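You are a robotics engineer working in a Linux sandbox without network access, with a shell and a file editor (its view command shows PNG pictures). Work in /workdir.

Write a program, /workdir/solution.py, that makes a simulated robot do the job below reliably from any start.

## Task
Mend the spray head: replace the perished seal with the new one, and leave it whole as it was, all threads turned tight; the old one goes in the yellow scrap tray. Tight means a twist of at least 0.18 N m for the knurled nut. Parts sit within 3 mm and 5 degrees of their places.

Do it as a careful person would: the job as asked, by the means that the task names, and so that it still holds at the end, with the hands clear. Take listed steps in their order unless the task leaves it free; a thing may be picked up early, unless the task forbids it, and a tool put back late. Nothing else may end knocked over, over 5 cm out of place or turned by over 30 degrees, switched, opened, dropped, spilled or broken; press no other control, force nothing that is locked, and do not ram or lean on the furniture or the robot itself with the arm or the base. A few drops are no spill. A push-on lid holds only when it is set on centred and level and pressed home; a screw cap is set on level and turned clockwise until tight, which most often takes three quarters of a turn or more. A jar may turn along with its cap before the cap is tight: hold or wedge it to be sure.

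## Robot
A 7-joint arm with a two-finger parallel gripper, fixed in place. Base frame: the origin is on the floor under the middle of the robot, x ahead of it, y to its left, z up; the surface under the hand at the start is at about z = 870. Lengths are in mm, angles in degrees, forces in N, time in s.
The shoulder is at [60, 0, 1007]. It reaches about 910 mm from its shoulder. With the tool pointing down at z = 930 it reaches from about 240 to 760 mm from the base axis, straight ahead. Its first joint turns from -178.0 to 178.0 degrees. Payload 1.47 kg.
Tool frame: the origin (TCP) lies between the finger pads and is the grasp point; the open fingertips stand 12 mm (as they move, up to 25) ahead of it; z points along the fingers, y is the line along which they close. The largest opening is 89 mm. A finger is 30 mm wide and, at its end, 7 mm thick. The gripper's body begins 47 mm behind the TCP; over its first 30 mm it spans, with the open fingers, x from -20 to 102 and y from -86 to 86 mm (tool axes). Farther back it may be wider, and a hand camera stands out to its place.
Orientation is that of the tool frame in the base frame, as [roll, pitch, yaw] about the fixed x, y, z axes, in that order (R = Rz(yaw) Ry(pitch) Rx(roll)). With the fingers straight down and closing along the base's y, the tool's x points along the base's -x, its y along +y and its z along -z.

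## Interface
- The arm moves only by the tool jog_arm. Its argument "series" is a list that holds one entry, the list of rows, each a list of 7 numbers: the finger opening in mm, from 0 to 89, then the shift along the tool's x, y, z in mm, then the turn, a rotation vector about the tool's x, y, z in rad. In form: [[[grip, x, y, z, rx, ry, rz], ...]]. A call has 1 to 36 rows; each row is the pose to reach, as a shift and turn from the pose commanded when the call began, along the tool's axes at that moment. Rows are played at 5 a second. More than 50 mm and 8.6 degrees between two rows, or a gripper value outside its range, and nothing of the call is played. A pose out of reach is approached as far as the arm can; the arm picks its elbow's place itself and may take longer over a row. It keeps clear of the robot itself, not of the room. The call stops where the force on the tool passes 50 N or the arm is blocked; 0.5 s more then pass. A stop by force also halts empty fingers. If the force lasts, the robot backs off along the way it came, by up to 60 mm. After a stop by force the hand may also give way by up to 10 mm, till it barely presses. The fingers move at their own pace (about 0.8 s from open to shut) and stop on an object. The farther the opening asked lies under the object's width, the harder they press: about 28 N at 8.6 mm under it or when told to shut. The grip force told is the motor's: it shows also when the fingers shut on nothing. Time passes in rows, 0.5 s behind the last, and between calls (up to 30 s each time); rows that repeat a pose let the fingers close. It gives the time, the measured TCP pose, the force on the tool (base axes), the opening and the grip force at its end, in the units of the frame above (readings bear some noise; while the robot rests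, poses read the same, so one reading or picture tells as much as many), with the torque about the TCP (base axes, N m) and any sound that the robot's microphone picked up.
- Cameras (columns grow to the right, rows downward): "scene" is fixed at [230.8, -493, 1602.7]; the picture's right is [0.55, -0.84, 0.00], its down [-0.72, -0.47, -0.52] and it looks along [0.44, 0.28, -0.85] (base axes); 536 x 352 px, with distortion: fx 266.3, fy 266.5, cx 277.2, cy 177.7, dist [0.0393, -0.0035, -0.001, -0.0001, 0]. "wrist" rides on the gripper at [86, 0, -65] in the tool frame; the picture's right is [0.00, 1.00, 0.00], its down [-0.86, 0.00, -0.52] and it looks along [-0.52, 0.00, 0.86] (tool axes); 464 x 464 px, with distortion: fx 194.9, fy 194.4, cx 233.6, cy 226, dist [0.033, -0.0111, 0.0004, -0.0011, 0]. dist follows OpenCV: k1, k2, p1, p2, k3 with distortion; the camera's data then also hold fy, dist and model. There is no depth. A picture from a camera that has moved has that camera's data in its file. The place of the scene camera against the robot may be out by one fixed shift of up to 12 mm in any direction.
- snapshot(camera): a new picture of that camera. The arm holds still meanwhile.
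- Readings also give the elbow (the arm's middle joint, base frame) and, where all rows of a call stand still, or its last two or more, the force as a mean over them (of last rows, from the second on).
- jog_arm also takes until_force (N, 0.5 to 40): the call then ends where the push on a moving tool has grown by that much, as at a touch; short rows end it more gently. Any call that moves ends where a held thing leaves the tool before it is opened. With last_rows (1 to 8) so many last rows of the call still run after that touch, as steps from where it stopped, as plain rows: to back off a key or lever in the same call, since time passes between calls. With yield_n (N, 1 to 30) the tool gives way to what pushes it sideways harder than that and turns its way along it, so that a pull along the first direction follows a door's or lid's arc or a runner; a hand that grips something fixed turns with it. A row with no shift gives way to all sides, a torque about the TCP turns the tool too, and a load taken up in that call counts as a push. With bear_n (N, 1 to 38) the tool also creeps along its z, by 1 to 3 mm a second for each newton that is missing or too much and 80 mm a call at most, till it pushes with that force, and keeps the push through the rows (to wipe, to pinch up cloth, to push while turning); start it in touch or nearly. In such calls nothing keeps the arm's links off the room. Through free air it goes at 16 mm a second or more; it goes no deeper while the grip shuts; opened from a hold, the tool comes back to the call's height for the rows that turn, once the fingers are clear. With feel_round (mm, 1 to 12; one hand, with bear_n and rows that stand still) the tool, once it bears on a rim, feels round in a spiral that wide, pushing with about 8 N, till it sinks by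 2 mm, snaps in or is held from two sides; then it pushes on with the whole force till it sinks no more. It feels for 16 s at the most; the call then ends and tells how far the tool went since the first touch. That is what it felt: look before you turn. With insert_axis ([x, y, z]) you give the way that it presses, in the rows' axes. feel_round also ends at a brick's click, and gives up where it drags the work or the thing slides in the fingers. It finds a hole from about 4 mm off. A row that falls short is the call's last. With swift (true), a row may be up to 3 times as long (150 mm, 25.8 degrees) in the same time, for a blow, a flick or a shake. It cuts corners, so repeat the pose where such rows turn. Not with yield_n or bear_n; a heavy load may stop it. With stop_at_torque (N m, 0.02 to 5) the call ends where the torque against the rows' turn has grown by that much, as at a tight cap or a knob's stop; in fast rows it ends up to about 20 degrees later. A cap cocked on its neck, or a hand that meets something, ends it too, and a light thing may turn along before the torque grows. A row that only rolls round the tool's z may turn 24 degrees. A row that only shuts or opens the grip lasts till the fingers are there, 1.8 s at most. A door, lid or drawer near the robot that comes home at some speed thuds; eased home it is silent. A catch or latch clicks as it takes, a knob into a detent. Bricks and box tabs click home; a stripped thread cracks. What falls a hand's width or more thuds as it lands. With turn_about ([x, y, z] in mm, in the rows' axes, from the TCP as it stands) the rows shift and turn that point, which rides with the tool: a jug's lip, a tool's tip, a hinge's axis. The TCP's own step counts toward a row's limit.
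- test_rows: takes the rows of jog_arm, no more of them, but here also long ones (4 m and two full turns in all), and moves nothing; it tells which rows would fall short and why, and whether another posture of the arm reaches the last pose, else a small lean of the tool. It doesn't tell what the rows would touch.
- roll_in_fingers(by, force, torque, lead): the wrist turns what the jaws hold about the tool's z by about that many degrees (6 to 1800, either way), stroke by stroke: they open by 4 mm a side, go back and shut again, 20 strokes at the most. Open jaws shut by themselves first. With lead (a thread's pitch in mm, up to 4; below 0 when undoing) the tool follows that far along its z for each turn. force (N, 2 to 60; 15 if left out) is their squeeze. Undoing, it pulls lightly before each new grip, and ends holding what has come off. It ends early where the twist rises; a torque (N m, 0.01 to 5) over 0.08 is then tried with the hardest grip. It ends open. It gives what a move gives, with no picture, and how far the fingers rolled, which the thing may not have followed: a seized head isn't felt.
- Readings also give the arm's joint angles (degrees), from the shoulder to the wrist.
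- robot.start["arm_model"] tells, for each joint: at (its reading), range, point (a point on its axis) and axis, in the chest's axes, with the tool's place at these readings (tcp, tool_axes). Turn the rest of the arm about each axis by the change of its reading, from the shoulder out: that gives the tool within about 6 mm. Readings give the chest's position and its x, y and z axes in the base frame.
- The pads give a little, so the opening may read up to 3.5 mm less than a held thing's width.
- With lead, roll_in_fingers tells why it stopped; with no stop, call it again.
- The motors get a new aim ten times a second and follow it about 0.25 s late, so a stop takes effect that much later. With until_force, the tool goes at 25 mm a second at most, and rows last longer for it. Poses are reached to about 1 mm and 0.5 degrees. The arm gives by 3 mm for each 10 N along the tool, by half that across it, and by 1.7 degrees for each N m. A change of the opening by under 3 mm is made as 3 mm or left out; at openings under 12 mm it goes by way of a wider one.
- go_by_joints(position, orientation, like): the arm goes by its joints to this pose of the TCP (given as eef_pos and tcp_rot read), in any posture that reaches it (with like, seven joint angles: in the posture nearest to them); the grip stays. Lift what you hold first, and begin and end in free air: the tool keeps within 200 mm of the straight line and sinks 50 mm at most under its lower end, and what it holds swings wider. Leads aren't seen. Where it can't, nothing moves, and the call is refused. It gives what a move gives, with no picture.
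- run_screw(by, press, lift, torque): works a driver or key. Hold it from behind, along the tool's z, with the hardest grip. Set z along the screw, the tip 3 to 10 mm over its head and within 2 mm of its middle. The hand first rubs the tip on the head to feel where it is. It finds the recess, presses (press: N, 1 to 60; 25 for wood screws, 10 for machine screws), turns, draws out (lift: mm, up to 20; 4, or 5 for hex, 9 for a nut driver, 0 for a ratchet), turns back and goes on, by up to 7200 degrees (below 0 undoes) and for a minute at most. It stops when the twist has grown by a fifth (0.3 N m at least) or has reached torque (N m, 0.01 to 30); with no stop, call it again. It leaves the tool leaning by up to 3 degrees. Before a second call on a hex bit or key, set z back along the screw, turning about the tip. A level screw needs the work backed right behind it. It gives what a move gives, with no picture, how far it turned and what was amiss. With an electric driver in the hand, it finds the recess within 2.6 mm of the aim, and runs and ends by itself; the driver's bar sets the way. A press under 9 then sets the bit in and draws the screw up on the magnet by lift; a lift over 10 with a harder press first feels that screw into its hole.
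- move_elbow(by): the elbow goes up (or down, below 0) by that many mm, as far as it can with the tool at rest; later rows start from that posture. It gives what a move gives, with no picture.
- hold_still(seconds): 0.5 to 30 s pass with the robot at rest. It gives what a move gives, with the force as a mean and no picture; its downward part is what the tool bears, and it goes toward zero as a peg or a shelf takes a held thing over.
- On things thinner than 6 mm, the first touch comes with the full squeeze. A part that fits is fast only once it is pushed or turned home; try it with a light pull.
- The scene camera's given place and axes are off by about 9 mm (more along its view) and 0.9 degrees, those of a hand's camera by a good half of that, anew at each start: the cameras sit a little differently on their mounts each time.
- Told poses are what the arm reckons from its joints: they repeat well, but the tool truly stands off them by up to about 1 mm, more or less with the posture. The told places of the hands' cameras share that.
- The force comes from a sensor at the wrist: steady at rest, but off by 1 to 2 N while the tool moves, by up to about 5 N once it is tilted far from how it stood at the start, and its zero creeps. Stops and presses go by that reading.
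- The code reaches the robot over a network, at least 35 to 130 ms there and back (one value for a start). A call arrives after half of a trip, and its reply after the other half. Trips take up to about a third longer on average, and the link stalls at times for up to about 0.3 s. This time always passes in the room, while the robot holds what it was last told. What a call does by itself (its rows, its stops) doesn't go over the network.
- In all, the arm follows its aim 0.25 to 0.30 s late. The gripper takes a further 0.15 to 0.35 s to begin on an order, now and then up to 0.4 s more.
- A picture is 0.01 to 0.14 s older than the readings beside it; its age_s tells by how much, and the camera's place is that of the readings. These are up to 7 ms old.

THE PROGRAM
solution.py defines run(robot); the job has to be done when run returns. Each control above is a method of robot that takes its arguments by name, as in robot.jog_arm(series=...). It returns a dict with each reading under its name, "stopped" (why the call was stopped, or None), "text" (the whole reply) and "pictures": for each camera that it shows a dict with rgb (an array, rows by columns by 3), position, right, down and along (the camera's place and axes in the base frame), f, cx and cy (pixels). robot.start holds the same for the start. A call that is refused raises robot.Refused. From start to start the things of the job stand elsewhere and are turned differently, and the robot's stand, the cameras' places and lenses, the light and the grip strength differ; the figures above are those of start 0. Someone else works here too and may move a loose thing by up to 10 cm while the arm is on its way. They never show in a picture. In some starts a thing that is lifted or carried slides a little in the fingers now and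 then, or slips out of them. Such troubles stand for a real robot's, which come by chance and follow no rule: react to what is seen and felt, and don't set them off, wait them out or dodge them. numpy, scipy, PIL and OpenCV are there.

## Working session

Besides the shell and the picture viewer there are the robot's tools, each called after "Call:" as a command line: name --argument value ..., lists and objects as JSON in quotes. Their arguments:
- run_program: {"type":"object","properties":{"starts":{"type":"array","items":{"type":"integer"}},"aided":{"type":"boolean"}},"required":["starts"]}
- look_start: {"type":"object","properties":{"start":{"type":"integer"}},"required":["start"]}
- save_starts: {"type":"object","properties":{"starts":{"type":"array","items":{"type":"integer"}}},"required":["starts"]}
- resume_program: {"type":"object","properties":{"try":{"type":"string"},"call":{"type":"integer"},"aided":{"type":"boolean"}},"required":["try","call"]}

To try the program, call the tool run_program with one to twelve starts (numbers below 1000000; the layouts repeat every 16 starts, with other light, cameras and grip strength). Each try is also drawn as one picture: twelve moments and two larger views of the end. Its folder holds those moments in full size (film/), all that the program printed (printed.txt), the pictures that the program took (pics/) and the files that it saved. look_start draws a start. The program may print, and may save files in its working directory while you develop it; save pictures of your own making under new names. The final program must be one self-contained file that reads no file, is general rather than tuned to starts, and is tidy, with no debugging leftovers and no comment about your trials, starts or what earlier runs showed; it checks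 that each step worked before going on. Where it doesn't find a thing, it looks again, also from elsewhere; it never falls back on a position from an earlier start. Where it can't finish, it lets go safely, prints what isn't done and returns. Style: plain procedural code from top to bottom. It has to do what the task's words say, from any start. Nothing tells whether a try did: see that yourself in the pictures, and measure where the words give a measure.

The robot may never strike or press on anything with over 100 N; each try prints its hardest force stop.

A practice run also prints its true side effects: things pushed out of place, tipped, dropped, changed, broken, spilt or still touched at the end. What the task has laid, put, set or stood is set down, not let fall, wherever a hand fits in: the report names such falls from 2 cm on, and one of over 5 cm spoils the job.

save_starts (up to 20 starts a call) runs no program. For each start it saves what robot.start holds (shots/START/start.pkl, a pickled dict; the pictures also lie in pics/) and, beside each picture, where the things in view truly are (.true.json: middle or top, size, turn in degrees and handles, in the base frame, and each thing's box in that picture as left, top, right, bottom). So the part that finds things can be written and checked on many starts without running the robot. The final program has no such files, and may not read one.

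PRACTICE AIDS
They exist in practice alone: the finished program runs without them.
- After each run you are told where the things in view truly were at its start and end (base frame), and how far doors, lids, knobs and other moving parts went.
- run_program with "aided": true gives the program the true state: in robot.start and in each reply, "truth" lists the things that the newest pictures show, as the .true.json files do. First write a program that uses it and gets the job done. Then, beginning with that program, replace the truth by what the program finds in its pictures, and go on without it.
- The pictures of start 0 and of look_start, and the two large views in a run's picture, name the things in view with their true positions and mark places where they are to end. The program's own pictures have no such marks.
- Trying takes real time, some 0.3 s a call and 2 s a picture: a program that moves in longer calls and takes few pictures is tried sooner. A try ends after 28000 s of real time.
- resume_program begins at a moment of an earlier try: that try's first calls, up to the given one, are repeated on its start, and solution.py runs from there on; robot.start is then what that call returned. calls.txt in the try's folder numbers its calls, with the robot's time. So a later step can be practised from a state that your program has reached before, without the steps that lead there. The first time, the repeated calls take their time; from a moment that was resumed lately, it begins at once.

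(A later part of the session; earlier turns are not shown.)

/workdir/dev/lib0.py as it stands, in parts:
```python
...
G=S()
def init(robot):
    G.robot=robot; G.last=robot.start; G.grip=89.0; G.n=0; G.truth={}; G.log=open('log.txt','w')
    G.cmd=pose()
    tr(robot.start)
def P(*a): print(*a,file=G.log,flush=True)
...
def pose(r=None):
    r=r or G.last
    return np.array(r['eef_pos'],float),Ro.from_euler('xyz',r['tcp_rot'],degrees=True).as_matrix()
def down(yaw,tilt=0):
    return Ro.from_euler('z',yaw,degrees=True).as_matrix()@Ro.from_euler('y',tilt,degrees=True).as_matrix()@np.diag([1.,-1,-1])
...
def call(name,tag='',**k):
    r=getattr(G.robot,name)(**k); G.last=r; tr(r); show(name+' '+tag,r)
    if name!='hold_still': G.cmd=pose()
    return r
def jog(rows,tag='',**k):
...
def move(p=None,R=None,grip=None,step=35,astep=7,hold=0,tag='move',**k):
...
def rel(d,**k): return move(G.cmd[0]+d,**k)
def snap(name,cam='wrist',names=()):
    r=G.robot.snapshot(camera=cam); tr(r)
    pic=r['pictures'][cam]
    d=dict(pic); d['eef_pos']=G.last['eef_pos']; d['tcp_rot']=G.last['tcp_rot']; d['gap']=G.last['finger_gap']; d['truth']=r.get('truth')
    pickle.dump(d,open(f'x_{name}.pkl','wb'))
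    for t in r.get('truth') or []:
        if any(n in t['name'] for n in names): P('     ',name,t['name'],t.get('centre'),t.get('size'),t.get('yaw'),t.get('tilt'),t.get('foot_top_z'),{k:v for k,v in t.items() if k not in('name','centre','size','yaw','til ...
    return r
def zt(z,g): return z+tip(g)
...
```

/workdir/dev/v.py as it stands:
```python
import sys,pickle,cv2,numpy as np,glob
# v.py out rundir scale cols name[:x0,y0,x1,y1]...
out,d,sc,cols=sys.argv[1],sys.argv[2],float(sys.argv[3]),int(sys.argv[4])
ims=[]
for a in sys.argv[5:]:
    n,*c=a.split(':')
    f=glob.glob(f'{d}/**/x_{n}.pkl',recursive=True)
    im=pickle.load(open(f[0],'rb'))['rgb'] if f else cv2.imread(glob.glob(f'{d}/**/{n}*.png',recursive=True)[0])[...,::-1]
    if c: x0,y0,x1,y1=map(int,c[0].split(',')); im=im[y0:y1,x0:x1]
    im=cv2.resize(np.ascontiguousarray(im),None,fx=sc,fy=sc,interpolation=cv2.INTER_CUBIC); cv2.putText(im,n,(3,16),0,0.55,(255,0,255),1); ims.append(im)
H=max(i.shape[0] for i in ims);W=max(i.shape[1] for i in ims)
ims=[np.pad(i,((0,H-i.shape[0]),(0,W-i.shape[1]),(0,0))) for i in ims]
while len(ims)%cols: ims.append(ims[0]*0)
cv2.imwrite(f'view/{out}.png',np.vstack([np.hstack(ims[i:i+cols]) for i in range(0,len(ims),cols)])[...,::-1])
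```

```bash
cd /workdir; D=$(ls -d runs/* | tail -1); grep -v drawer $D/log.txt | grep -v '^move' | sed 's/ e \[.* F / F /; s/ T \[[^]]*\]//' | cut -c1-125; python3 dev/v.py a $D 1.6 4 r{0..6}:130,170,340,380
```

```text
[-83.2, 91.4, 113.6, 138.2, -72.8, 106.5, -142.8] [142.1, -286.1, 1020.9]
shut 62 t 424.3 [420.2, 8.6, 893.9] [-180.0, 0.1, -160.0] F [-0.1, -0.1, -0.1] g 62.4 0.1 J7 -142.8  {'mean force': [0.0, 0.0
hold_still  t 425.4 [420.2, 8.6, 893.9] [-180.0, 0.1, -160.0] F [0.0, 0.2, -0.2] g 62.4 0.1 J7 -142.8  {'mean force': [-0.03,
shut 58 t 426.6 [420.2, 8.7, 894.0] [-180.0, 0.1, -160.0] F [-0.1, 0.0, 0.1] g 58.8 0.7 J7 -142.8  {'mean force': [-0.07, 0.0
hold_still  t 427.7 [420.2, 8.7, 893.9] [179.9, 0.1, -160.0] F [-0.2, 0.1, 0.0] g 58.8 1.1 J7 -142.8  {'mean force': [-0.05, 
shut 55 t 429.0 [420.2, 8.6, 894.1] [179.9, 0.1, -160.0] F [0.0, -0.5, 0.5] g 54.9 0.4 J7 -142.8  {'mean force': [-0.08, 0.02
hold_still  t 430.1 [420.2, 8.6, 894.0] [179.9, 0.1, -160.0] F [0.0, 0.2, 0.0] g 55.7 0.8 J7 -142.8  {'mean force': [-0.11, 0
shut 52 t 431.8 [420.2, 9.0, 894.5] [179.8, 0.0, -160.0] F [-0.2, 0.4, 0.4] g 52.9 2.1 J7 -142.8  {'mean force': [-0.16, 0.1,
hold_still  t 432.9 [420.2, 8.9, 894.5] [179.8, 0.0, -160.0] F [-0.1, 0.5, 0.8] g 52.4 1.1 J7 -142.8  {'mean force': [-0.23, 
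shut 48 t 434.1 [420.2, 8.7, 894.4] [-180.0, -0.1, -160.0] F [0.0, -0.1, 2.4] g 48.4 3.0 J7 -142.7  {'mean force': [-0.16, 0.
hold_still  t 435.2 [420.2, 8.7, 894.4] [-180.0, -0.1, -160.0] F [0.3, 0.0, 2.7] g 48.4 2.6 J7 -142.7  {'mean force': [0.16, 
shut 44 t 436.2 [420.1, 8.6, 895.0] [-179.9, -0.1, -160.0] F [-0.5, -0.4, 2.1] g 44.8 3.3 J7 -142.7  {'mean force': [-0.29, -
hold_still  t 437.3 [420.1, 8.6, 895.0] [-179.9, -0.1, -160.0] F [-0.6, -0.2, 1.9] g 44.8 3.0 J7 -142.7  {'mean force': [-0.7
shut 38 t 439.3 [420.0, 8.5, 894.9] [180.0, -0.1, -160.1] F [-0.1, 0.1, 1.7] g 40.3 5.8 J7 -142.7  {'mean force': [-0.65, -0.
hold_still  t 440.4 [420.0, 8.5, 894.9] [180.0, -0.1, -160.1] F [-0.3, 0.1, 1.8] g 40.3 5.5 J7 -142.7  {'mean force': [-0.19,
lift t 441.2 [419.7, 8.4, 906.2] [180.0, -0.1, -160.1] F [-0.1, 0.2, -0.8] g 40.3 5.3 J7 -142.7  
      r0 guard ring [420.0, 9.0, 890.0] [59.0, 59.0, 18.0] -87.0 0 [881.0, 899.0] 
shut 57 t 444.8 [419.8, 8.4, 893.9] [180.0, -0.1, -160.1] F [-0.2, 0.3, 0.1] g 57.7 0.8 J7 -142.8  {'mean force': [-0.21, 0.1
hold_still  t 445.9 [419.8, 8.4, 893.9] [180.0, -0.1, -160.1] F [-0.1, 0.2, 0.1] g 57.7 1.2 J7 -142.8  {'mean force': [-0.21,
lift t 446.7 [420.0, 9.1, 905.9] [180.0, -0.1, -160.1] F [-0.1, 0.1, -0.3] g 57.7 0.4 J7 -142.7  
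      r1 guard ring [421.0, 10.0, 891.0] [59.0, 59.0, 18.0] -87.0 0 [882.0, 900.0] 
shut 56 t 450.5 [420.4, 8.8, 894.9] [180.0, -0.1, -160.1] F [-0.3, 0.2, 0.5] g 56.8 0.9 J7 -142.8  {'mean force': [-0.22, 0.1
hold_still  t 451.6 [420.4, 8.8, 894.7] [-179.9, -0.1, -160.1] F [-0.4, -0.1, 0.1] g 56.8 1.2 J7 -142.8  {'mean force': [-0.1
lift t 452.4 [419.9, 8.5, 906.5] [180.0, -0.1, -160.1] F [-0.2, 0.3, -0.5] g 56.3 0.6 J7 -142.6  
      r2 guard ring [421.0, 9.0, 888.0] [59.0, 59.0, 18.0] -87.0 0 [879.0, 898.0] 
shut 55 t 457.1 [420.5, 8.4, 894.3] [-179.9, -0.1, -160.1] F [-0.1, 0.0, 1.8] g 54.0 0.9 J7 -142.7  {'mean force': [-0.06, -0
hold_still  t 458.1 [420.3, 8.3, 894.0] [-179.8, -0.1, -160.1] F [-0.1, 0.1, 0.5] g 53.5 1.2 J7 -142.7  {'mean force': [0.03,
lift t 459.0 [420.2, 8.2, 906.4] [-179.9, 0.0, -160.1] F [0.0, 0.0, -0.2] g 53.5 1.6 J7 -142.7  
      r3 guard ring [421.0, 9.0, 889.0] [59.0, 59.0, 18.0] -85.0 0 [880.0, 898.0] 
shut 53 t 462.5 [420.0, 8.2, 894.5] [-179.9, 0.0, -159.7] F [-0.7, 0.3, 2.2] g 53.2 1.2 J7 -143.2  {'mean force': [-0.29, 0.2
hold_still  t 463.6 [420.0, 8.2, 894.3] [-179.9, 0.0, -159.7] F [-0.6, 0.1, 0.2] g 53.2 1.3 J7 -143.2  {'mean force': [-0.29,
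lift t 464.4 [419.8, 9.4, 906.1] [-179.9, 0.0, -159.7] F [-0.2, -0.1, -0.4] g 52.9 0.2 J7 -142.8  
      r4 guard ring [421.0, 9.0, 887.0] [59.0, 59.0, 18.0] -82.0 0 [878.0, 897.0] 
shut 50 t 468.2 [419.8, 8.5, 894.2] [-179.7, 0.0, -159.7] F [-0.3, 0.0, 2.4] g 48.7 2.4 J7 -143.0  {'mean force': [-0.13, -0.
hold_still  t 469.3 [419.8, 8.4, 894.0] [-179.8, 0.0, -159.7] F [0.0, 0.0, 1.0] g 48.4 1.9 J7 -143.0  {'mean force': [-0.01, 
lift t 470.1 [420.1, 8.7, 906.2] [-179.8, 0.0, -159.7] F [-0.5, -0.1, -0.2] g 49.3 1.8 J7 -142.9  
      r5 guard ring [421.0, 9.0, 890.0] [59.0, 59.0, 18.0] -81.0 0 [881.0, 899.0] 
shut 0 t 475.0 [420.1, 8.0, 895.6] [179.7, -0.2, -159.8] F [0.0, 0.2, 3.3] g 30.5 27.4 J7 -143.2  {'mean force': [-0.37, -0.1
hold_still  t 476.1 [420.1, 8.0, 895.6] [179.7, -0.2, -159.8] F [-0.4, 0.1, 2.9] g 30.5 27.2 J7 -143.2  {'mean force': [-0.33
lift t 476.9 [420.0, 9.1, 905.8] [179.8, -0.2, -159.8] F [-0.3, -0.1, -0.5] g 30.5 26.9 J7 -143.1  
      r6 guard ring [420.0, 9.0, 890.0] [59.0, 59.0, 18.0] -81.0 0 [881.0, 899.0] 
```

View /workdir/view/a.png

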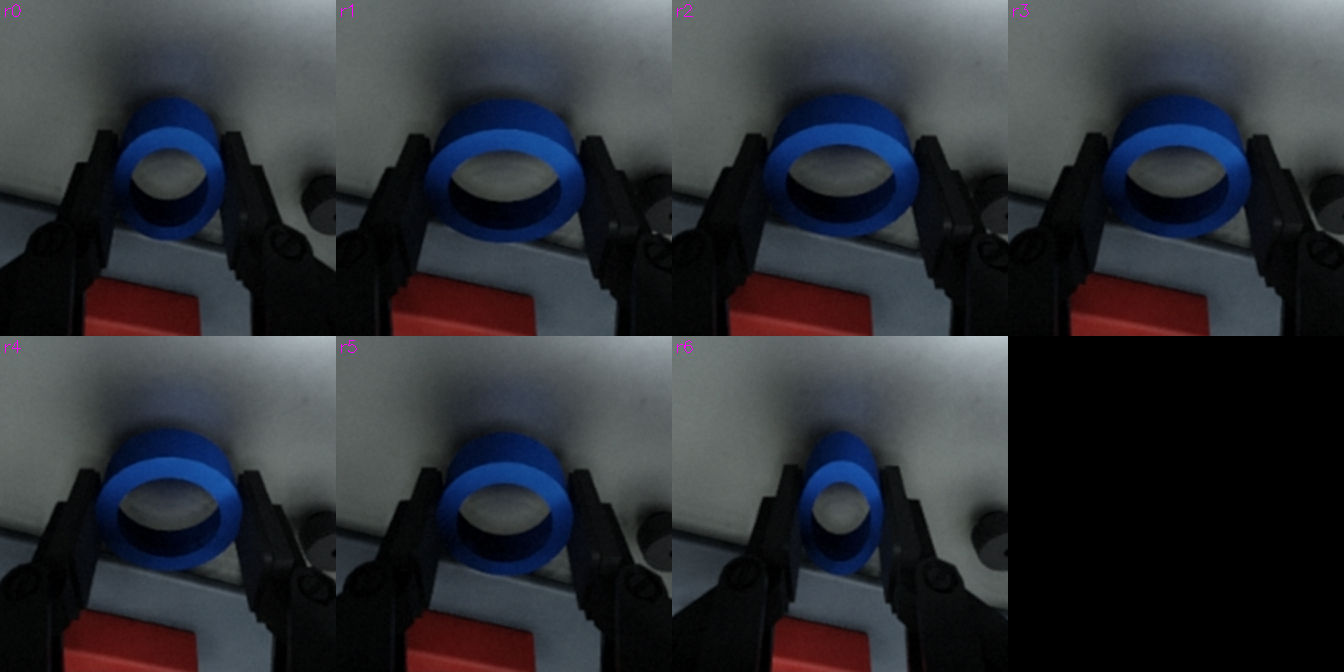

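```bash
cd /workdir; cat > dev/e9.py <<'E'
def run(robot):
    init(robot); G.grip=73
    h=np.array([562.2,16.6,0]); R=down(200); y=R[:,1]
    rel([0,0,40]); move(grip=22)
    c=np.array([420.6,9.2,0])+21.9*y
    move(c+[0,0,zt(893,15)],R); move(c+[0,0,zt(882,15)],step=4,until_force=3,tag='down')
    move(grip=9,tag='shut'); rel([0,0,20],tag='up'); snap('w0',names=['guard'])
    rel([0,0,110]); move(h+21.9*y+[0,0,1030]); snap('w1',names=['guard'])
    for o in ((0,2.5,0),(1.5,0,0),(-1.5,0,0),(0,0,0)):
        move(h+o+21.9*y+[0,0,zt(976,15)])
        move(h+o+21.9*y+[0,0,zt(957,15)],step=2,until_force=3,tag=f'fit {o} {zt(960,15):.1f}'); snap('w2',names=['guard'])
    move(grip=20,tag='open'); rel([0,0,30]); snap('w3',names=['guard','head'])
    move([420.3,89.9,1040],grip=41); move([420.3,89.9,zt(890,27)]); move([420.3,89.9,zt(876,27)],step=8); move(grip=17,tag='shut nut')
    rel([0,0,130]); move(h+[0,0,1030]); move(h+[0,0,1009]); 
    for o in ((0,0,0),(-0.8,0,0),(0,0.8,0)):
        move(h+o+[0,0,1008])
        r=move(h+o+[0,0,990],step=1,until_force=3,tag=f'nut {o}'); snap('w4',names=['knurled'])
E
cat dev/lib0.py dev/e9.py > solution.py
```

```text
(no output)
```

Call:
resume_program --try "runs/010_start2" --call 230 --aided true

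```text
start 2: the program ran to its end; ended at 467 s after 41 calls; force stops 0; side effects: spray nut is still touched; picture: runs/012_start2/film.png
truly, at the start (base frame, mm): spray head middle [563.0, 16.0, 926.0], turned -91.0 degrees; new seal middle [590.0, -88.0, 891.0], turned -90.0 degrees; spray plate middle [563.0, 16.0, 950.0], turned -91.0 degrees; guard ring middle [563.0, 16.0, 955.0], turned -91.0 degrees; knurled nut middle [563.0, 16.0, 968.0], turned -91.0 degrees; yellow scrap tray top [555.0, -165.0, 882.0], turned -90.0 degrees; steel parts dish middle [450.0, -300.0, 891.0], turned -90.0 degrees; scrap tray middle [555.0, -165.0, 887.0], turned -90.0 degrees; urn plug fuse drawer middle [770.0, -270.0, 1115.0], slid to 0.0 (shut 0.0, open 135.0); peeler hose tail drawer middle [770.0, -90.0, 1200.0], slid to 0.0 (shut 0.0, open 135.0); urn control knob drawer middle [770.0, -90.0, 1115.0], slid to -0.0 (shut 0.0, open 135.0); laundry table foot drawer middle [770.0, -270.0, 1030.0], slid to 0.0 (shut 0.0, open 135.0); urn tap aerator drawer middle [770.0, -450.0, 1115.0], slid to 0.0 (shut 0.0, open 135.0); repair board middle [555.0, 0.0, 882.0], turned -90.0 degrees; laundry control knob drawer middle [770.0, -90.0, 1030.0], slid to 0.0 (shut 0.0, open 135.0)
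truly, at the end (base frame, mm): spray head middle [561.0, 17.0, 926.0], turned -90.0 degrees; spray plate middle [561.0, 16.0, 950.0], turned -89.0 degrees; guard ring middle [562.0, 16.0, 955.0], turned -90.0 degrees; knurled nut middle [562.0, 18.0, 982.0], turned 95.0 degrees; perished seal middle [556.0, -165.0, 886.0], turned -90.0 degrees; yellow scrap tray top [555.0, -165.0, 882.0], turned -90.0 degrees; repair board middle [555.0, 0.0, 882.0], turned -90.0 degrees; scrap tray middle [555.0, -165.0, 887.0], turned -90.0 degrees; laundry plug fuse drawer middle [770.0, 90.0, 1030.0], slid to -0.0 (shut 0.0, open 135.0); laundry control knob drawer middle [770.0, -90.0, 1030.0], slid to 0.0 (shut 0.0, open 135.0); urn lid knob drawer middle [770.0, 90.0, 1115.0], slid to 0.0 (shut 0.0, open 135.0); urn control knob drawer middle [770.0, -90.0, 1115.0], slid to -0.0 (shut 0.0, open 135.0); peeler control knob drawer middle [770.0, 90.0, 1200.0], slid to 0.0 (shut 0.0, open 135.0); peeler hose tail drawer middle [770.0, -90.0, 1200.0], slid to 0.0 (shut 0.0, open 135.0); laundry sealing ring drawer middle [770.0, 270.0, 1030.0], slid to 0.0 (shut 0.0, open 135.0); urn sealing ring drawer middle [770.0, 270.0, 1115.0], slid to 0.0 (shut 0.0, open 135.0)
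truly, parts that move: urn plug fuse drawer slides from 0 (shut) to 135 (open) mm: 0 at the start, 0 to 0 on the way, 0 at the end; peeler hose tail drawer slides from 0 (shut) to 135 (open) mm: 0 at the start, 0 to 0 on the way, 0 at the end; urn control knob drawer slides from 0 (shut) to 135 (open) mm: -0 at the start, -0 to -0 on the way, -0 at the end; laundry table foot drawer slides from 0 (shut) to 135 (open) mm: 0 at the start, 0 to 0 on the way, 0 at the end; urn tap aerator drawer slides from 0 (shut) to 135 (open) mm: 0 at the start, 0 to 0 on the way, 0 at the end; laundry control knob drawer slides from 0 (shut) to 135 (open) mm: 0 at the start, 0 to 0 on the way, 0 at the end; laundry plug fuse drawer slides from 0 (shut) to 135 (open) mm: -0 at the start, -0 to -0 on the way, -0 at the end; urn lid knob drawer slides from 0 (shut) to 135 (open) mm: 0 at the start, 0 to 0 on the way, 0 at the end
```

```bash
cd /workdir; D=$(ls -d runs/* | tail -1); grep -v drawer $D/log.txt | grep -v '^move' | sed 's/ e \[.* F / F /; s/ T \[[^]]*\]//' | cut -c1-135; python3 dev/v.py a $D 1.6 3 w{0..4}:130,170,380,380; tail -1 $D/calls.txt
```

```text
down t 427.6 [413.4, 29.8, 907.1] [-179.9, -0.1, -159.9] F [0.0, 0.0, -0.2] g 21.6 0.1 J7 -139.4  
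shut t 428.9 [413.4, 29.8, 907.0] [180.0, -0.1, -159.9] F [0.0, -0.1, -0.1] g 14.3 16.3 J7 -139.5  {'mean force': [-0.08, -0.03, -0.02]
up t 429.8 [412.9, 29.7, 927.6] [180.0, -0.1, -159.9] F [0.2, -0.1, -0.5] g 14.3 16.6 J7 -139.4  
      w0 guard ring [421.0, 9.0, 900.0] [59.0, 59.0, 18.0] -89.0 0 [891.0, 909.0] 
      w1 guard ring [563.0, 17.0, 1002.0] [59.0, 59.0, 18.0] -89.0 0 [993.0, 1012.0] 
fit (0, 2.5, 0) 984.9 t 435.8 [555.1, 39.8, 996.1] [180.0, -0.1, -159.9] F [-0.1, 0.3, -0.1] g 14.3 15.7 J7 -150.9 stopped in row 5: th
      w2 guard ring [563.0, 19.0, 969.0] [59.0, 59.0, 18.0] -89.0 0 [959.0, 978.0] 
fit (1.5, 0, 0) 984.9 t 438.4 [556.3, 37.4, 995.4] [180.0, -0.1, -159.9] F [-0.3, -0.1, 0.6] g 14.3 15.7 J7 -151.3 stopped in row 5: th
      w2 guard ring [564.0, 16.0, 968.0] [59.0, 59.0, 18.0] -89.0 0 [959.0, 977.0] 
fit (-1.5, 0, 0) 984.9 t 441.4 [553.9, 37.4, 991.7] [180.0, -0.1, -159.9] F [-0.2, -0.1, 0.3] g 14.3 15.0 J7 -151.1 stopped in row 7: t
      w2 guard ring [562.0, 16.0, 964.0] [59.0, 59.0, 18.0] -89.0 1 [955.0, 973.0] 
fit (0, 0, 0) 984.9 t 444.4 [555.1, 37.8, 991.8] [180.0, -0.1, -159.9] F [-0.3, 0.2, 0.3] g 14.3 15.7 J7 -151.2 stopped in row 7: the f
      w2 guard ring [563.0, 17.0, 964.0] [59.0, 59.0, 18.0] -89.0 1 [955.0, 973.0] 
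open t 446.0 [555.0, 37.9, 991.9] [180.0, -0.1, -159.9] F [-0.3, 0.3, -0.1] g 19.6 0.2 J7 -151.2  {'mean force': [-0.58, 0.83, 0.13]}
      w3 spray head [562.0, 17.0, 926.0] [100.0, 84.0, 96.0] -90.0 0 [878.0, 974.0] 
      w3 guard ring [563.0, 16.0, 955.0] [59.0, 59.0, 18.0] -90.0 0 [946.0, 964.0] 
shut nut t 452.5 [420.4, 90.0, 900.8] [-180.0, -0.1, -159.9] F [-0.1, 0.0, -0.1] g 26.0 24.3 J7 -133.0  {'mean force': [-0.01, 0.06, -0
nut (0, 0, 0) t 459.3 [562.7, 16.8, 1003.7] [-180.0, -0.1, -159.9] F [0.0, -0.3, -0.1] g 26.0 24.6 J7 -154.3 stopped in row 8: the forc
      w4 knurled nut [563.0, 17.0, 982.0] [27.0, 27.0, 17.0] 95.0 0 [973.0, 990.0] 
nut (-0.8, 0, 0) t 463.4 [562.0, 16.8, 996.2] [-179.9, -0.2, -159.9] F [-0.1, -0.1, 0.2] g 26.0 24.7 J7 -154.1 stopped in row 13: the f
      w4 knurled nut [562.0, 17.0, 974.0] [27.0, 27.0, 17.0] 95.0 0 [966.0, 983.0] 
nut (0, 0.8, 0) t 466.9 [562.3, 17.6, 1004.5] [-180.0, -0.2, -159.9] F [-0.5, -0.3, -0.1] g 26.0 24.5 J7 -154.4 stopped in row 6: the f
      w4 knurled nut [562.0, 18.0, 982.0] [27.0, 27.0, 17.0] 95.0 0 [974.0, 991.0] 
271 467.0 s snapshot
```

View /workdir/view/a.png

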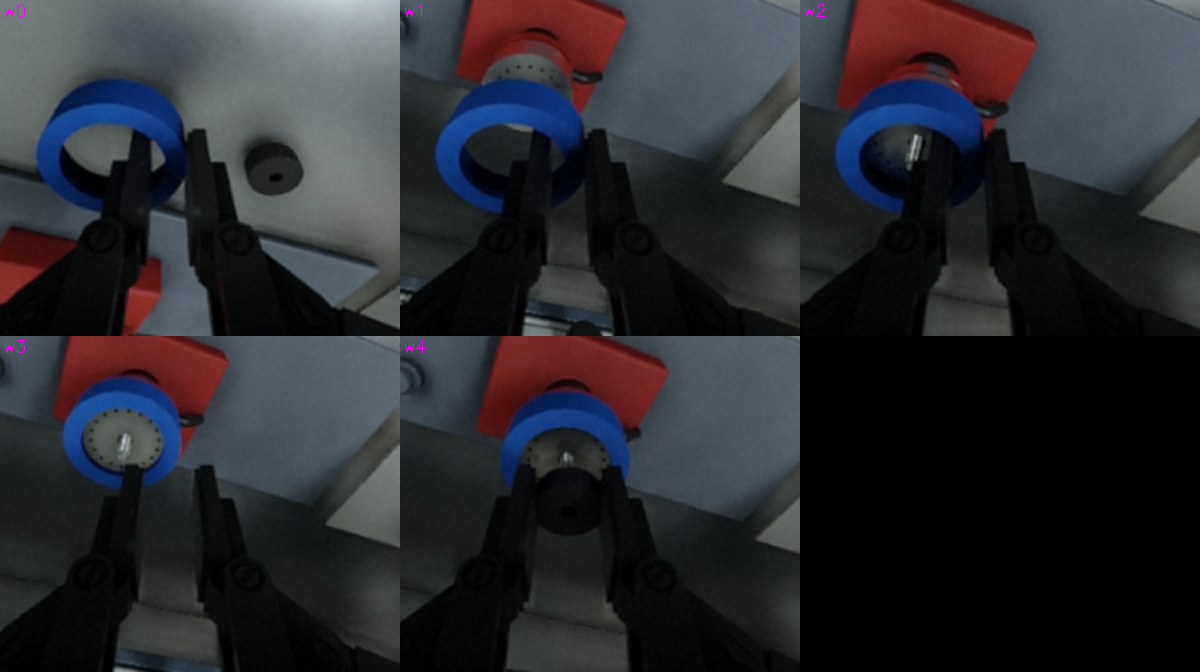

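```bash
cd /workdir; tail -7 runs/012_start2/calls.txt; cat > dev/e10.py <<'E'
def run(robot):
    init(robot); G.grip=17
    p,R=pose(); a=np.radians(45)
    R=down(200); c=p.copy()
    for i in range(60):
        if i: move(grip=17,tag='-')
        r=jog([[17,0,0,1.2,0,0,0]]*(i<4)+[[17,0,0,1.2*(i<4)+0.125*k/4,0,0,a*k/4] for k in range(1,5)],f'turn {i}',stop_at_torque=0.12)
        if i<10 or i%8==0 or r['stopped']: snap(f'n{i}',names=['knurled'])
        if r['stopped']: break
        c[2]-=0.125
        move(grip=33,tag='-'); move(c,R,astep=23,tag='-')
    for i in range(12):
        r=jog([[0,0,0,0.25,0,0,np.radians(1.5)]]*3,'tight')
        if abs(r['wrist_torque'][2])>0.3: break
    snap('n',names=['knurled','head','plate'])
    move(grip=36); rel([0,0,30]);snap('n',names=['knurled','head','plate'])
E
cat dev/lib0.py dev/e10.py > solution.py
```

```text
265 459.4 s snapshot
266 460.2 s jog_arm
267 463.4 s jog_arm
268 463.5 s snapshot
269 465.1 s jog_arm
270 466.9 s jog_arm
271 467.0 s snapshot
```

Call:
resume_program --try "runs/012_start2" --call 268 --aided true

```text
start 2: the program ran to its end; ended at 724 s after 220 calls; force stops 0; side effects: none; picture: runs/013_start2/film.png
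truly, at the start (base frame, mm): spray head middle [563.0, 16.0, 926.0], turned -91.0 degrees; new seal middle [590.0, -88.0, 891.0], turned -90.0 degrees; spray plate middle [563.0, 16.0, 950.0], turned -91.0 degrees; guard ring middle [563.0, 16.0, 955.0], turned -91.0 degrees; knurled nut middle [563.0, 16.0, 968.0], turned -91.0 degrees; yellow scrap tray top [555.0, -165.0, 882.0], turned -90.0 degrees; steel parts dish middle [450.0, -300.0, 891.0], turned -90.0 degrees; scrap tray middle [555.0, -165.0, 887.0], turned -90.0 degrees; urn plug fuse drawer middle [770.0, -270.0, 1115.0], slid to 0.0 (shut 0.0, open 135.0); peeler hose tail drawer middle [770.0, -90.0, 1200.0], slid to 0.0 (shut 0.0, open 135.0); urn control knob drawer middle [770.0, -90.0, 1115.0], slid to -0.0 (shut 0.0, open 135.0); laundry table foot drawer middle [770.0, -270.0, 1030.0], slid to 0.0 (shut 0.0, open 135.0); urn tap aerator drawer middle [770.0, -450.0, 1115.0], slid to 0.0 (shut 0.0, open 135.0); repair board middle [555.0, 0.0, 882.0], turned -90.0 degrees; laundry control knob drawer middle [770.0, -90.0, 1030.0], slid to 0.0 (shut 0.0, open 135.0)
truly, at the end (base frame, mm): spray head middle [562.0, 17.0, 926.0], turned -91.0 degrees; spray plate middle [563.0, 17.0, 950.0], turned -93.0 degrees; guard ring middle [563.0, 16.0, 955.0], turned -94.0 degrees; knurled nut middle [562.0, 17.0, 968.0], turned 82.0 degrees; perished seal middle [555.0, -165.0, 886.0], turned -90.0 degrees; yellow scrap tray top [555.0, -165.0, 882.0], turned -90.0 degrees; repair board middle [555.0, 0.0, 882.0], turned -90.0 degrees; laundry plug fuse drawer middle [770.0, 90.0, 1030.0], slid to -0.0 (shut 0.0, open 135.0); scrap tray middle [555.0, -165.0, 887.0], turned -90.0 degrees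; laundry control knob drawer middle [770.0, -90.0, 1030.0], slid to 0.0 (shut 0.0, open 135.0); urn control knob drawer middle [770.0, -90.0, 1115.0], slid to -0.0 (shut 0.0, open 135.0); peeler hose tail drawer middle [770.0, -90.0, 1200.0], slid to 0.0 (shut 0.0, open 135.0); laundry sealing ring drawer middle [770.0, 270.0, 1030.0], slid to 0.0 (shut 0.0, open 135.0); urn sealing ring drawer middle [770.0, 270.0, 1115.0], slid to 0.0 (shut 0.0, open 135.0); sink sealing ring drawer middle [770.0, 90.0, 1285.0], slid to -0.0 (shut 0.0, open 135.0); sink hose tail drawer middle [770.0, -90.0, 1285.0], slid to 0.0 (shut 0.0, open 135.0)
truly, parts that move: urn plug fuse drawer slides from 0 (shut) to 135 (open) mm: 0 at the start, 0 to 0 on the way, 0 at the end; peeler hose tail drawer slides from 0 (shut) to 135 (open) mm: 0 at the start, 0 to 0 on the way, 0 at the end; urn control knob drawer slides from 0 (shut) to 135 (open) mm: -0 at the start, -0 to -0 on the way, -0 at the end; laundry table foot drawer slides from 0 (shut) to 135 (open) mm: 0 at the start, 0 to 0 on the way, 0 at the end; urn tap aerator drawer slides from 0 (shut) to 135 (open) mm: 0 at the start, 0 to 0 on the way, 0 at the end; laundry control knob drawer slides from 0 (shut) to 135 (open) mm: 0 at the start, 0 to 0 on the way, 0 at the end; laundry plug fuse drawer slides from 0 (shut) to 135 (open) mm: -0 at the start, -0 to -0 on the way, -0 at the end; urn lid knob drawer slides from 0 (shut) to 135 (open) mm: 0 at the start, 0 to 0 on the way, 0 at the end
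```

```bash
cd /workdir; D=$(ls -d runs/* | tail -1); grep -v drawer $D/log.txt | grep -v '^move\|^- ' | sed 's/\] \[.* F / F /;s/ J7.*mean/ /' | cut -c1-125 | awk 'NR<20||NR>56'; tail -1 $D/calls.txt
```

```text
turn 0 t 465.2 [562.0, 16.7, 996.1 F [1.0, -0.8, 3.2] T [0.02, 0.03, 0.02] g 26.0 24.6 J7 -110.7  
      n0 knurled nut [562.0, 17.0, 974.0] [27.0, 27.0, 17.0] 50.0 0 [966.0, 983.0] 
turn 1 t 470.4 [562.1, 16.9, 996.7 F [0.2, -1.0, 3.9] T [-0.04, 0.02, 0.04] g 26.9 23.7 J7 -110.5  
      n1 knurled nut [562.0, 17.0, 974.0] [27.0, 27.0, 17.0] 5.0 0 [965.0, 982.0] 
turn 2 t 475.8 [562.1, 16.6, 996.0 F [0.3, -0.5, 3.3] T [-0.01, -0.03, 0.04] g 26.0 23.3 J7 -110.5  
      n2 knurled nut [562.0, 17.0, 974.0] [27.0, 27.0, 17.0] -40.0 0 [965.0, 982.0] 
turn 3 t 481.4 [561.9, 16.8, 995.5 F [0.3, -0.1, 3.0] T [0.02, 0.0, 0.04] g 26.9 24.0 J7 -110.4  
      n3 knurled nut [562.0, 17.0, 974.0] [27.0, 27.0, 17.0] -86.0 0 [965.0, 982.0] 
turn 4 t 486.4 [561.7, 16.8, 996.2 F [-0.2, 0.0, 0.0] T [0.0, -0.06, 0.01] g 26.0 23.8 J7 -110.2  
      n4 knurled nut [562.0, 17.0, 974.0] [27.0, 27.0, 17.0] -131.0 0 [965.0, 982.0] 
turn 5 t 491.5 [561.8, 16.9, 995.5 F [-0.7, -0.2, -0.3] T [-0.06, -0.05, 0.03] g 26.9 24.3 J7 -110.4  
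      n5 knurled nut [562.0, 17.0, 973.0] [27.0, 27.0, 17.0] -176.0 0 [965.0, 982.0] 
turn 6 t 496.5 [561.5, 17.1, 995.6 F [-0.2, 0.4, -0.3] T [-0.02, -0.05, 0.0] g 26.0 23.5 J7 -110.5  
      n6 knurled nut [562.0, 17.0, 973.0] [27.0, 27.0, 17.0] 139.0 0 [965.0, 982.0] 
turn 7 t 501.9 [561.9, 16.7, 996.0 F [-0.3, -0.9, 2.8] T [-0.01, -0.06, 0.04] g 26.9 24.1 J7 -110.2  
      n7 knurled nut [562.0, 17.0, 973.0] [27.0, 27.0, 17.0] 94.0 0 [965.0, 982.0] 
turn 8 t 507.2 [562.0, 16.7, 995.0 F [-0.3, 0.1, 0.0] T [0.0, -0.04, 0.01] g 26.0 23.1 J7 -110.3  
      n8 knurled nut [562.0, 17.0, 973.0] [27.0, 27.0, 17.0] 49.0 0 [965.0, 982.0] 
turn 9 t 512.2 [561.8, 16.7, 995.0 F [-0.3, 0.2, -0.2] T [-0.01, -0.04, 0.01] g 26.9 23.9 J7 -110.5  
turn 42 t 681.5 [562.0, 17.0, 992.2 F [0.3, 1.4, 0.0] T [-0.17, -0.02, -0.01] g 26.3 24.2 J7 -109.5  
turn 43 t 686.3 [562.0, 17.0, 992.0 F [0.0, -0.1, 0.1] T [-0.02, 0.01, 0.04] g 26.9 26.3 J7 -109.4  
turn 44 t 691.2 [562.0, 17.0, 991.8 F [-0.6, -0.2, -0.2] T [0.09, -0.04, -0.01] g 26.3 23.7 J7 -109.3  
turn 45 t 696.3 [561.9, 17.2, 991.2 F [-0.7, -0.4, 0.1] T [0.26, -0.11, 0.0] g 26.9 26.4 J7 -109.4  
turn 46 t 701.2 [561.9, 17.1, 991.9 F [0.2, 0.6, 0.0] T [0.06, -0.05, -0.02] g 26.3 23.7 J7 -109.4  
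turn 47 t 706.2 [561.7, 17.2, 991.4 F [0.2, 0.8, -0.3] T [-0.16, 0.01, -0.04] g 26.9 26.3 J7 -117.0 stopped in row 4: the tor
      n47 knurled nut [562.0, 17.0, 968.0] [27.0, 27.0, 17.0] 100.0 0 [960.0, 977.0] 
tight t 707.5 [561.7, 17.3, 991.4 F [-0.4, -0.6, -0.2] T [-0.02, -0.04, 0.05] g 26.9 26.8  force': [0.03, -0.02, 0.0]}
tight t 708.7 [561.7, 17.3, 991.4 F [-0.1, 0.2, 0.0] T [-0.01, -0.04, 0.05] g 26.9 26.7  force': [0.04, 0.14, 0.1]}
tight t 709.9 [561.7, 17.3, 991.3 F [0.1, 0.3, 2.4] T [-0.05, 0.0, 0.05] g 26.9 26.3  force': [-0.02, 0.02, 2.08]}
tight t 711.2 [561.7, 17.3, 991.3 F [0.0, 0.5, 2.6] T [-0.02, -0.03, 0.06] g 26.9 26.6  force': [0.13, 0.26, 2.52]}
tight t 712.4 [561.7, 17.3, 991.3 F [0.2, 0.4, 2.6] T [0.01, 0.01, 0.05] g 26.9 26.4  force': [0.09, 0.37, 2.45]}
tight t 713.6 [561.7, 17.3, 991.3 F [-0.1, 0.4, 2.5] T [0.0, -0.04, 0.06] g 26.9 26.6  force': [0.14, 0.39, 2.58]}
tight t 714.8 [561.7, 17.3, 991.3 F [0.1, 0.3, 2.5] T [-0.02, 0.0, 0.07] g 26.9 26.2  force': [0.01, 0.17, 2.58]}
tight t 716.0 [561.7, 17.4, 991.3 F [-0.4, -0.3, 4.2] T [-0.04, 0.01, 0.06] g 26.9 26.8  force': [-0.33, -0.23, 4.2]}
tight t 717.2 [561.7, 17.4, 991.3 F [-0.2, -0.3, 4.4] T [-0.08, 0.06, 0.06] g 26.9 26.2  force': [-0.14, -0.49, 4.2]}
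tight t 718.5 [561.7, 17.4, 991.3 F [-0.4, -0.4, 4.0] T [-0.08, 0.02, 0.07] g 26.9 26.3  force': [-0.27, -0.53, 4.18]}
tight t 719.7 [561.7, 17.5, 991.3 F [0.1, 0.0, 4.0] T [-0.03, 0.05, 0.06] g 26.9 26.4  force': [0.13, 0.09, 4.26]}
tight t 720.9 [561.7, 17.5, 991.3 F [-0.1, -0.4, 4.0] T [0.02, 0.06, 0.06] g 26.9 26.3  force': [-0.25, -0.31, 4.18]}
      n spray head [562.0, 17.0, 926.0] [100.0, 84.0, 96.0] -91.0 0 [878.0, 974.0] 
      n spray plate [563.0, 17.0, 950.0] [49.0, 49.0, 20.0] -93.0 0 [940.0, 960.0] 
      n knurled nut [562.0, 17.0, 968.0] [27.0, 27.0, 17.0] 82.0 0 [960.0, 977.0] 
      n spray head [562.0, 17.0, 926.0] [100.0, 84.0, 96.0] -91.0 0 [878.0, 974.0] 
      n spray plate [563.0, 17.0, 950.0] [49.0, 49.0, 20.0] -93.0 0 [940.0, 960.0] 
      n knurled nut [562.0, 17.0, 968.0] [27.0, 27.0, 17.0] 82.0 0 [960.0, 977.0] 
488 723.5 s snapshot
```

```bash
cd /workdir; grep 'turn 47' runs/013_start2/log.txt | cut -c1-400; cat > dev/e11.py <<'E'
def run(robot):
    init(robot); G.grip=0
    for i in range(40):
        r=jog([[0,0,0,0.02,0,0,np.radians(5)]]*2,'tight')
        if i%3==0: snap('n',names=['knurled','head'])
        if abs(r['wrist_torque'][2])>0.35: break
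    snap('n',names=['knurled','head','plate'])
    move(grip=36); rel([0,0,30]);snap('n',names=['knurled','head','plate'])
E
sed -i 's/range(40)/range(16)/' dev/e11.py; cat dev/lib0.py dev/e11.py > solution.py
```

```text
turn 47 t 706.2 [561.7, 17.2, 991.4] [179.7, -0.1, 162.7] e [-0.3  0.6  1.1] [ 0.3 -0.   7.7] F [0.2, 0.8, -0.3] T [-0.16, 0.01, -0.04] g 26.9 26.3 J7 -117.0 stopped in row 4: the torque grew by the amount asked; the c 
```

Call:
resume_program --try "runs/013_start2" --call 485 --aided true

```text
start 2: the program ran to its end; ended at 740 s after 26 calls; force stops 0; side effects: none; picture: runs/014_start2/film.png
truly, at the start (base frame, mm): spray head middle [563.0, 16.0, 926.0], turned -91.0 degrees; new seal middle [590.0, -88.0, 891.0], turned -90.0 degrees; spray plate middle [563.0, 16.0, 950.0], turned -91.0 degrees; guard ring middle [563.0, 16.0, 955.0], turned -91.0 degrees; knurled nut middle [563.0, 16.0, 968.0], turned -91.0 degrees; yellow scrap tray top [555.0, -165.0, 882.0], turned -90.0 degrees; steel parts dish middle [450.0, -300.0, 891.0], turned -90.0 degrees; scrap tray middle [555.0, -165.0, 887.0], turned -90.0 degrees; urn plug fuse drawer middle [770.0, -270.0, 1115.0], slid to 0.0 (shut 0.0, open 135.0); peeler hose tail drawer middle [770.0, -90.0, 1200.0], slid to 0.0 (shut 0.0, open 135.0); urn control knob drawer middle [770.0, -90.0, 1115.0], slid to -0.0 (shut 0.0, open 135.0); laundry table foot drawer middle [770.0, -270.0, 1030.0], slid to 0.0 (shut 0.0, open 135.0); urn tap aerator drawer middle [770.0, -450.0, 1115.0], slid to 0.0 (shut 0.0, open 135.0); repair board middle [555.0, 0.0, 882.0], turned -90.0 degrees; laundry control knob drawer middle [770.0, -90.0, 1030.0], slid to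 0.0 (shut 0.0, open 135.0)
truly, at the end (base frame, mm): spray head middle [562.0, 17.0, 926.0], turned -91.0 degrees; spray plate middle [562.0, 17.0, 950.0], turned -101.0 degrees; guard ring middle [563.0, 16.0, 955.0], turned -102.0 degrees; knurled nut middle [562.0, 17.0, 968.0], turned 23.0 degrees; perished seal middle [555.0, -165.0, 886.0], turned -90.0 degrees; yellow scrap tray top [555.0, -165.0, 882.0], turned -90.0 degrees; repair board middle [555.0, 0.0, 882.0], turned -90.0 degrees; laundry plug fuse drawer middle [770.0, 90.0, 1030.0], slid to -0.0 (shut 0.0, open 135.0); scrap tray middle [555.0, -165.0, 887.0], turned -90.0 degrees; laundry control knob drawer middle [770.0, -90.0, 1030.0], slid to 0.0 (shut 0.0, open 135.0); urn lid knob drawer middle [770.0, 90.0, 1115.0], slid to 0.0 (shut 0.0, open 135.0); urn control knob drawer middle [770.0, -90.0, 1115.0], slid to -0.0 (shut 0.0, open 135.0); peeler hose tail drawer middle [770.0, -90.0, 1200.0], slid to 0.0 (shut 0.0, open 135.0); laundry sealing ring drawer middle [770.0, 270.0, 1030.0], slid to 0.0 (shut 0.0, open 135.0); urn sealing ring drawer middle [770.0, 270.0, 1115.0], slid to 0.0 (shut 0.0, open 135.0); sink sealing ring drawer middle [770.0, 90.0, 1285.0], slid to -0.0 (shut 0.0, open 135.0)
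truly, parts that move: urn plug fuse drawer slides from 0 (shut) to 135 (open) mm: 0 at the start, 0 to 0 on the way, 0 at the end; peeler hose tail drawer slides from 0 (shut) to 135 (open) mm: 0 at the start, 0 to 0 on the way, 0 at the end; urn control knob drawer slides from 0 (shut) to 135 (open) mm: -0 at the start, -0 to -0 on the way, -0 at the end; laundry table foot drawer slides from 0 (shut) to 135 (open) mm: 0 at the start, 0 to 0 on the way, 0 at the end; urn tap aerator drawer slides from 0 (shut) to 135 (open) mm: 0 at the start, 0 to 0 on the way, 0 at the end; laundry control knob drawer slides from 0 (shut) to 135 (open) mm: 0 at the start, 0 to 0 on the way, 0 at the end; laundry plug fuse drawer slides from 0 (shut) to 135 (open) mm: -0 at the start, -0 to -0 on the way, -0 at the end; urn lid knob drawer slides from 0 (shut) to 135 (open) mm: 0 at the start, 0 to 0 on the way, 0 at the end
```

```bash
cd /workdir; D=$(ls -d runs/* | tail -1); grep -v drawer $D/log.txt | grep -v '^move\|^- ' | sed 's/ e \[.* F / F /;s/{.mean.*/ /' | cut -c1-135 ; tail -1 $D/calls.txt
```

```text
tight t 722.0 [561.7, 17.3, 991.5] [179.9, 0.1, 140.1] F [-0.1, -0.7, 4.1] T [-0.06, 0.05, 0.07] g 26.9 26.4 J7 -95.1  
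      n spray head [562.0, 17.0, 926.0] [100.0, 84.0, 96.0] -91.0 0 [878.0, 974.0] 
      n knurled nut [562.0, 17.0, 968.0] [27.0, 27.0, 17.0] 77.0 0 [960.0, 977.0] 
tight t 723.2 [561.8, 17.4, 991.5] [180.0, 0.1, 135.3] F [0.2, -0.3, 4.4] T [-0.03, 0.05, 0.08] g 26.9 26.4 J7 -90.6  
tight t 724.2 [561.8, 17.4, 991.4] [179.8, 0.0, 130.1] F [-0.7, -0.3, 4.5] T [-0.05, -0.01, 0.09] g 26.9 26.9 J7 -85.7  
tight t 725.2 [561.8, 17.4, 991.4] [179.9, 0.0, 125.4] F [-0.5, -0.5, 4.5] T [-0.03, 0.02, 0.09] g 26.9 26.6 J7 -80.9  
      n spray head [562.0, 17.0, 926.0] [100.0, 84.0, 96.0] -91.0 0 [878.0, 974.0] 
      n knurled nut [562.0, 17.0, 968.0] [27.0, 27.0, 17.0] 63.0 0 [960.0, 977.0] 
tight t 726.3 [561.9, 17.5, 991.4] [179.9, 0.0, 120.3] F [0.0, -0.5, 4.0] T [-0.01, 0.03, 0.12] g 26.9 26.4 J7 -76.1  
tight t 727.4 [561.9, 17.5, 991.4] [180.0, 0.0, 115.3] F [0.1, 0.1, 3.9] T [-0.05, 0.08, 0.11] g 26.9 26.7 J7 -71.3  
tight t 728.4 [562.0, 17.5, 991.4] [-180.0, 0.0, 110.4] F [0.8, 1.4, 4.0] T [0.0, 0.05, 0.14] g 26.9 26.6 J7 -66.8  
      n spray head [562.0, 17.0, 926.0] [100.0, 84.0, 96.0] -91.0 0 [878.0, 974.0] 
      n knurled nut [562.0, 17.0, 968.0] [27.0, 27.0, 17.0] 48.0 0 [960.0, 977.0] 
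tight t 729.5 [562.0, 17.5, 991.4] [180.0, -0.1, 105.4] F [1.0, 1.5, 4.2] T [-0.04, 0.0, 0.13] g 26.9 26.4 J7 -62.1  
tight t 730.5 [562.0, 17.5, 991.3] [-180.0, -0.1, 100.5] F [1.6, 1.2, 4.1] T [0.0, 0.09, 0.15] g 26.9 26.4 J7 -57.1  
tight t 731.5 [562.0, 17.5, 991.2] [179.8, -0.3, 95.5] F [0.8, 1.1, 4.3] T [0.0, -0.02, 0.17] g 26.9 26.2 J7 -52.3  
      n spray head [562.0, 17.0, 926.0] [100.0, 84.0, 96.0] -91.0 0 [878.0, 974.0] 
      n knurled nut [562.0, 17.0, 968.0] [27.0, 27.0, 17.0] 36.0 0 [960.0, 977.0] 
tight t 732.6 [562.0, 17.5, 991.0] [179.6, -0.4, 90.6] F [-0.2, 0.9, 3.9] T [-0.03, -0.14, 0.15] g 26.9 25.6 J7 -47.8  
tight t 733.7 [562.1, 17.8, 990.7] [179.9, -0.2, 85.1] F [0.7, -0.3, 4.2] T [0.01, -0.03, 0.09] g 26.3 25.8 J7 -42.6  
tight t 734.7 [562.2, 17.0, 990.6] [179.8, -0.3, 80.6] F [-0.4, 0.0, 2.8] T [-0.03, -0.04, 0.15] g 26.0 25.0 J7 -38.5  
      n spray head [562.0, 17.0, 926.0] [100.0, 84.0, 96.0] -91.0 0 [878.0, 974.0] 
      n knurled nut [562.0, 17.0, 968.0] [27.0, 27.0, 17.0] 35.0 0 [960.0, 977.0] 
tight t 735.8 [562.2, 17.2, 990.6] [179.8, -0.3, 75.5] F [-0.2, 0.0, 2.4] T [-0.04, -0.09, 0.19] g 26.0 25.4 J7 -33.3  
tight t 736.9 [562.3, 17.2, 990.5] [-180.0, -0.3, 70.3] F [0.9, 0.0, 2.6] T [-0.08, 0.0, 0.23] g 26.3 24.9 J7 -28.5  
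tight t 737.9 [562.3, 17.3, 990.5] [179.9, -0.3, 65.7] F [0.6, -0.2, 2.7] T [-0.18, -0.11, 0.24] g 26.3 25.1 J7 -24.2  
      n spray head [562.0, 17.0, 926.0] [100.0, 84.0, 96.0] -91.0 0 [878.0, 974.0] 
      n knurled nut [562.0, 17.0, 968.0] [27.0, 27.0, 17.0] 23.0 0 [960.0, 977.0] 
      n spray head [562.0, 17.0, 926.0] [100.0, 84.0, 96.0] -91.0 0 [878.0, 974.0] 
      n spray plate [562.0, 17.0, 950.0] [49.0, 49.0, 20.0] -101.0 0 [940.0, 960.0] 
      n knurled nut [562.0, 17.0, 968.0] [27.0, 27.0, 17.0] 23.0 0 [960.0, 977.0] 
      n spray head [562.0, 17.0, 926.0] [100.0, 84.0, 96.0] -91.0 0 [878.0, 974.0] 
      n spray plate [562.0, 17.0, 950.0] [49.0, 49.0, 20.0] -101.0 0 [940.0, 960.0] 
      n knurled nut [562.0, 17.0, 968.0] [27.0, 27.0, 17.0] 23.0 0 [960.0, 977.0] 
511 740.2 s snapshot
```

```bash
cd /workdir
cat >> dev/lib0.py <<'E'
SH=np.array([60.,0])
def az(p): return np.degrees(np.arctan2(p[1]-SH[1],p[0]-SH[0]))
def dirv(a): return np.array([np.cos(np.radians(a)),np.sin(np.radians(a)),0])
def hl():
    p,R=G.cmd; h=np.degrees(np.arctan2(R[0,1],-R[1,1])); l=np.degrees(np.arcsin(-R[2,0]))
    ref=az(p)+360-G.last['joint angles'][6]
    return h+360*np.round((ref-h)/360),l
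def go(p,h,l=0,grip=None,tag='go'):
    p=np.array(p,float); p0=G.cmd[0]; h0,l0=hl()
    h=az(p)+180+(h-az(p)-180)%360
    if grip is not None: G.grip=grip
    n=int(max(1,np.ceil(np.linalg.norm(p-p0)/45),np.ceil(np.hypot(h-h0,l-l0)/8)))
    ps=[(p0+(p-p0)*i/n,down(h0+(h-h0)*i/n,l0+(l-l0)*i/n)) for i in range(1,n+1)]
    for k in range(0,n,20):
        q,R=G.cmd
        r=jog([[G.grip,*(R.T@(a-q)),*Ro.from_matrix(R.T@b).as_rotvec()] for a,b in ps[k:k+20]],tag)
    P('   joints',r['joint angles'],r['elbow'])
    return r
E
cat > dev/e12.py <<'E'
def run(robot):
    init(robot)
    s=1 if robot.start['joint angles'][6]>0 else -1
    go([*(SH+290*dirv(0)[:2]),1170],180+s*25,30); snap('s0')
    r=call('move_elbow',by=300); P(r['joint angles'],r['elbow'])
    go([*(SH+290*dirv(-45)[:2]),1170],135+s*25,30); snap('s1')
    H=np.array(G.truth['spray head']['centre'],float); H[2]=0
    ax=[t for n,t in G.truth.items() if 'drawer' in n][0]['axis']; nh=np.degrees(np.arctan2(ax[1],ax[0]))%360
    d0=nh-az(H)-180; s2=1 if d0>-5 else -1
    A=az(H)
    if s2!=s:
        go([*(SH+290*dirv(A)[:2]),1170],A+180+s*25,0)
        go([*(SH+290*dirv(A)[:2]),1170],A+180+s2*25,0); s=s2
    r=call('move_elbow',by=300); P(r['joint angles'],r['elbow'])
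    n=dirv(nh); Z=np.array([0,0,1.]); a=dirv(nh+90)
    h0=A+180+s*max(20,s*d0-15)
    go(H+230*n+1130*Z,h0,40); snap('k0')
    go(H+170*n+1060*Z-s*a*70,h0+s*5,40); snap('k1')
    go(H+170*n+1060*Z+s*a*70,h0+s*20,40); snap('k2')
    k=0
    for dh,d,lat,z,l in ((0,70,0,1020,0),(0,70,60,1020,0),(35,70,0,1020,0),(70,70,0,1020,0),(70,70,-50,1020,0),(35,130,0,1000,0),(35,70,0,1000,25),(0,70,-50,1000,25),(0,50,0,1000,0)):
        h=h0+s*dh
        p=H+d*dirv(h)+lat*dirv(h+90); p+=max(0,50-(p-H)@n)*n
        go(p+z*Z,h,l); snap(f'c{k}'); k+=1
    pickle.dump(G.truth,open('truth.pkl','wb'))
E
cat dev/lib0.py dev/e12.py > solution.py
```

```text
(no output)
```

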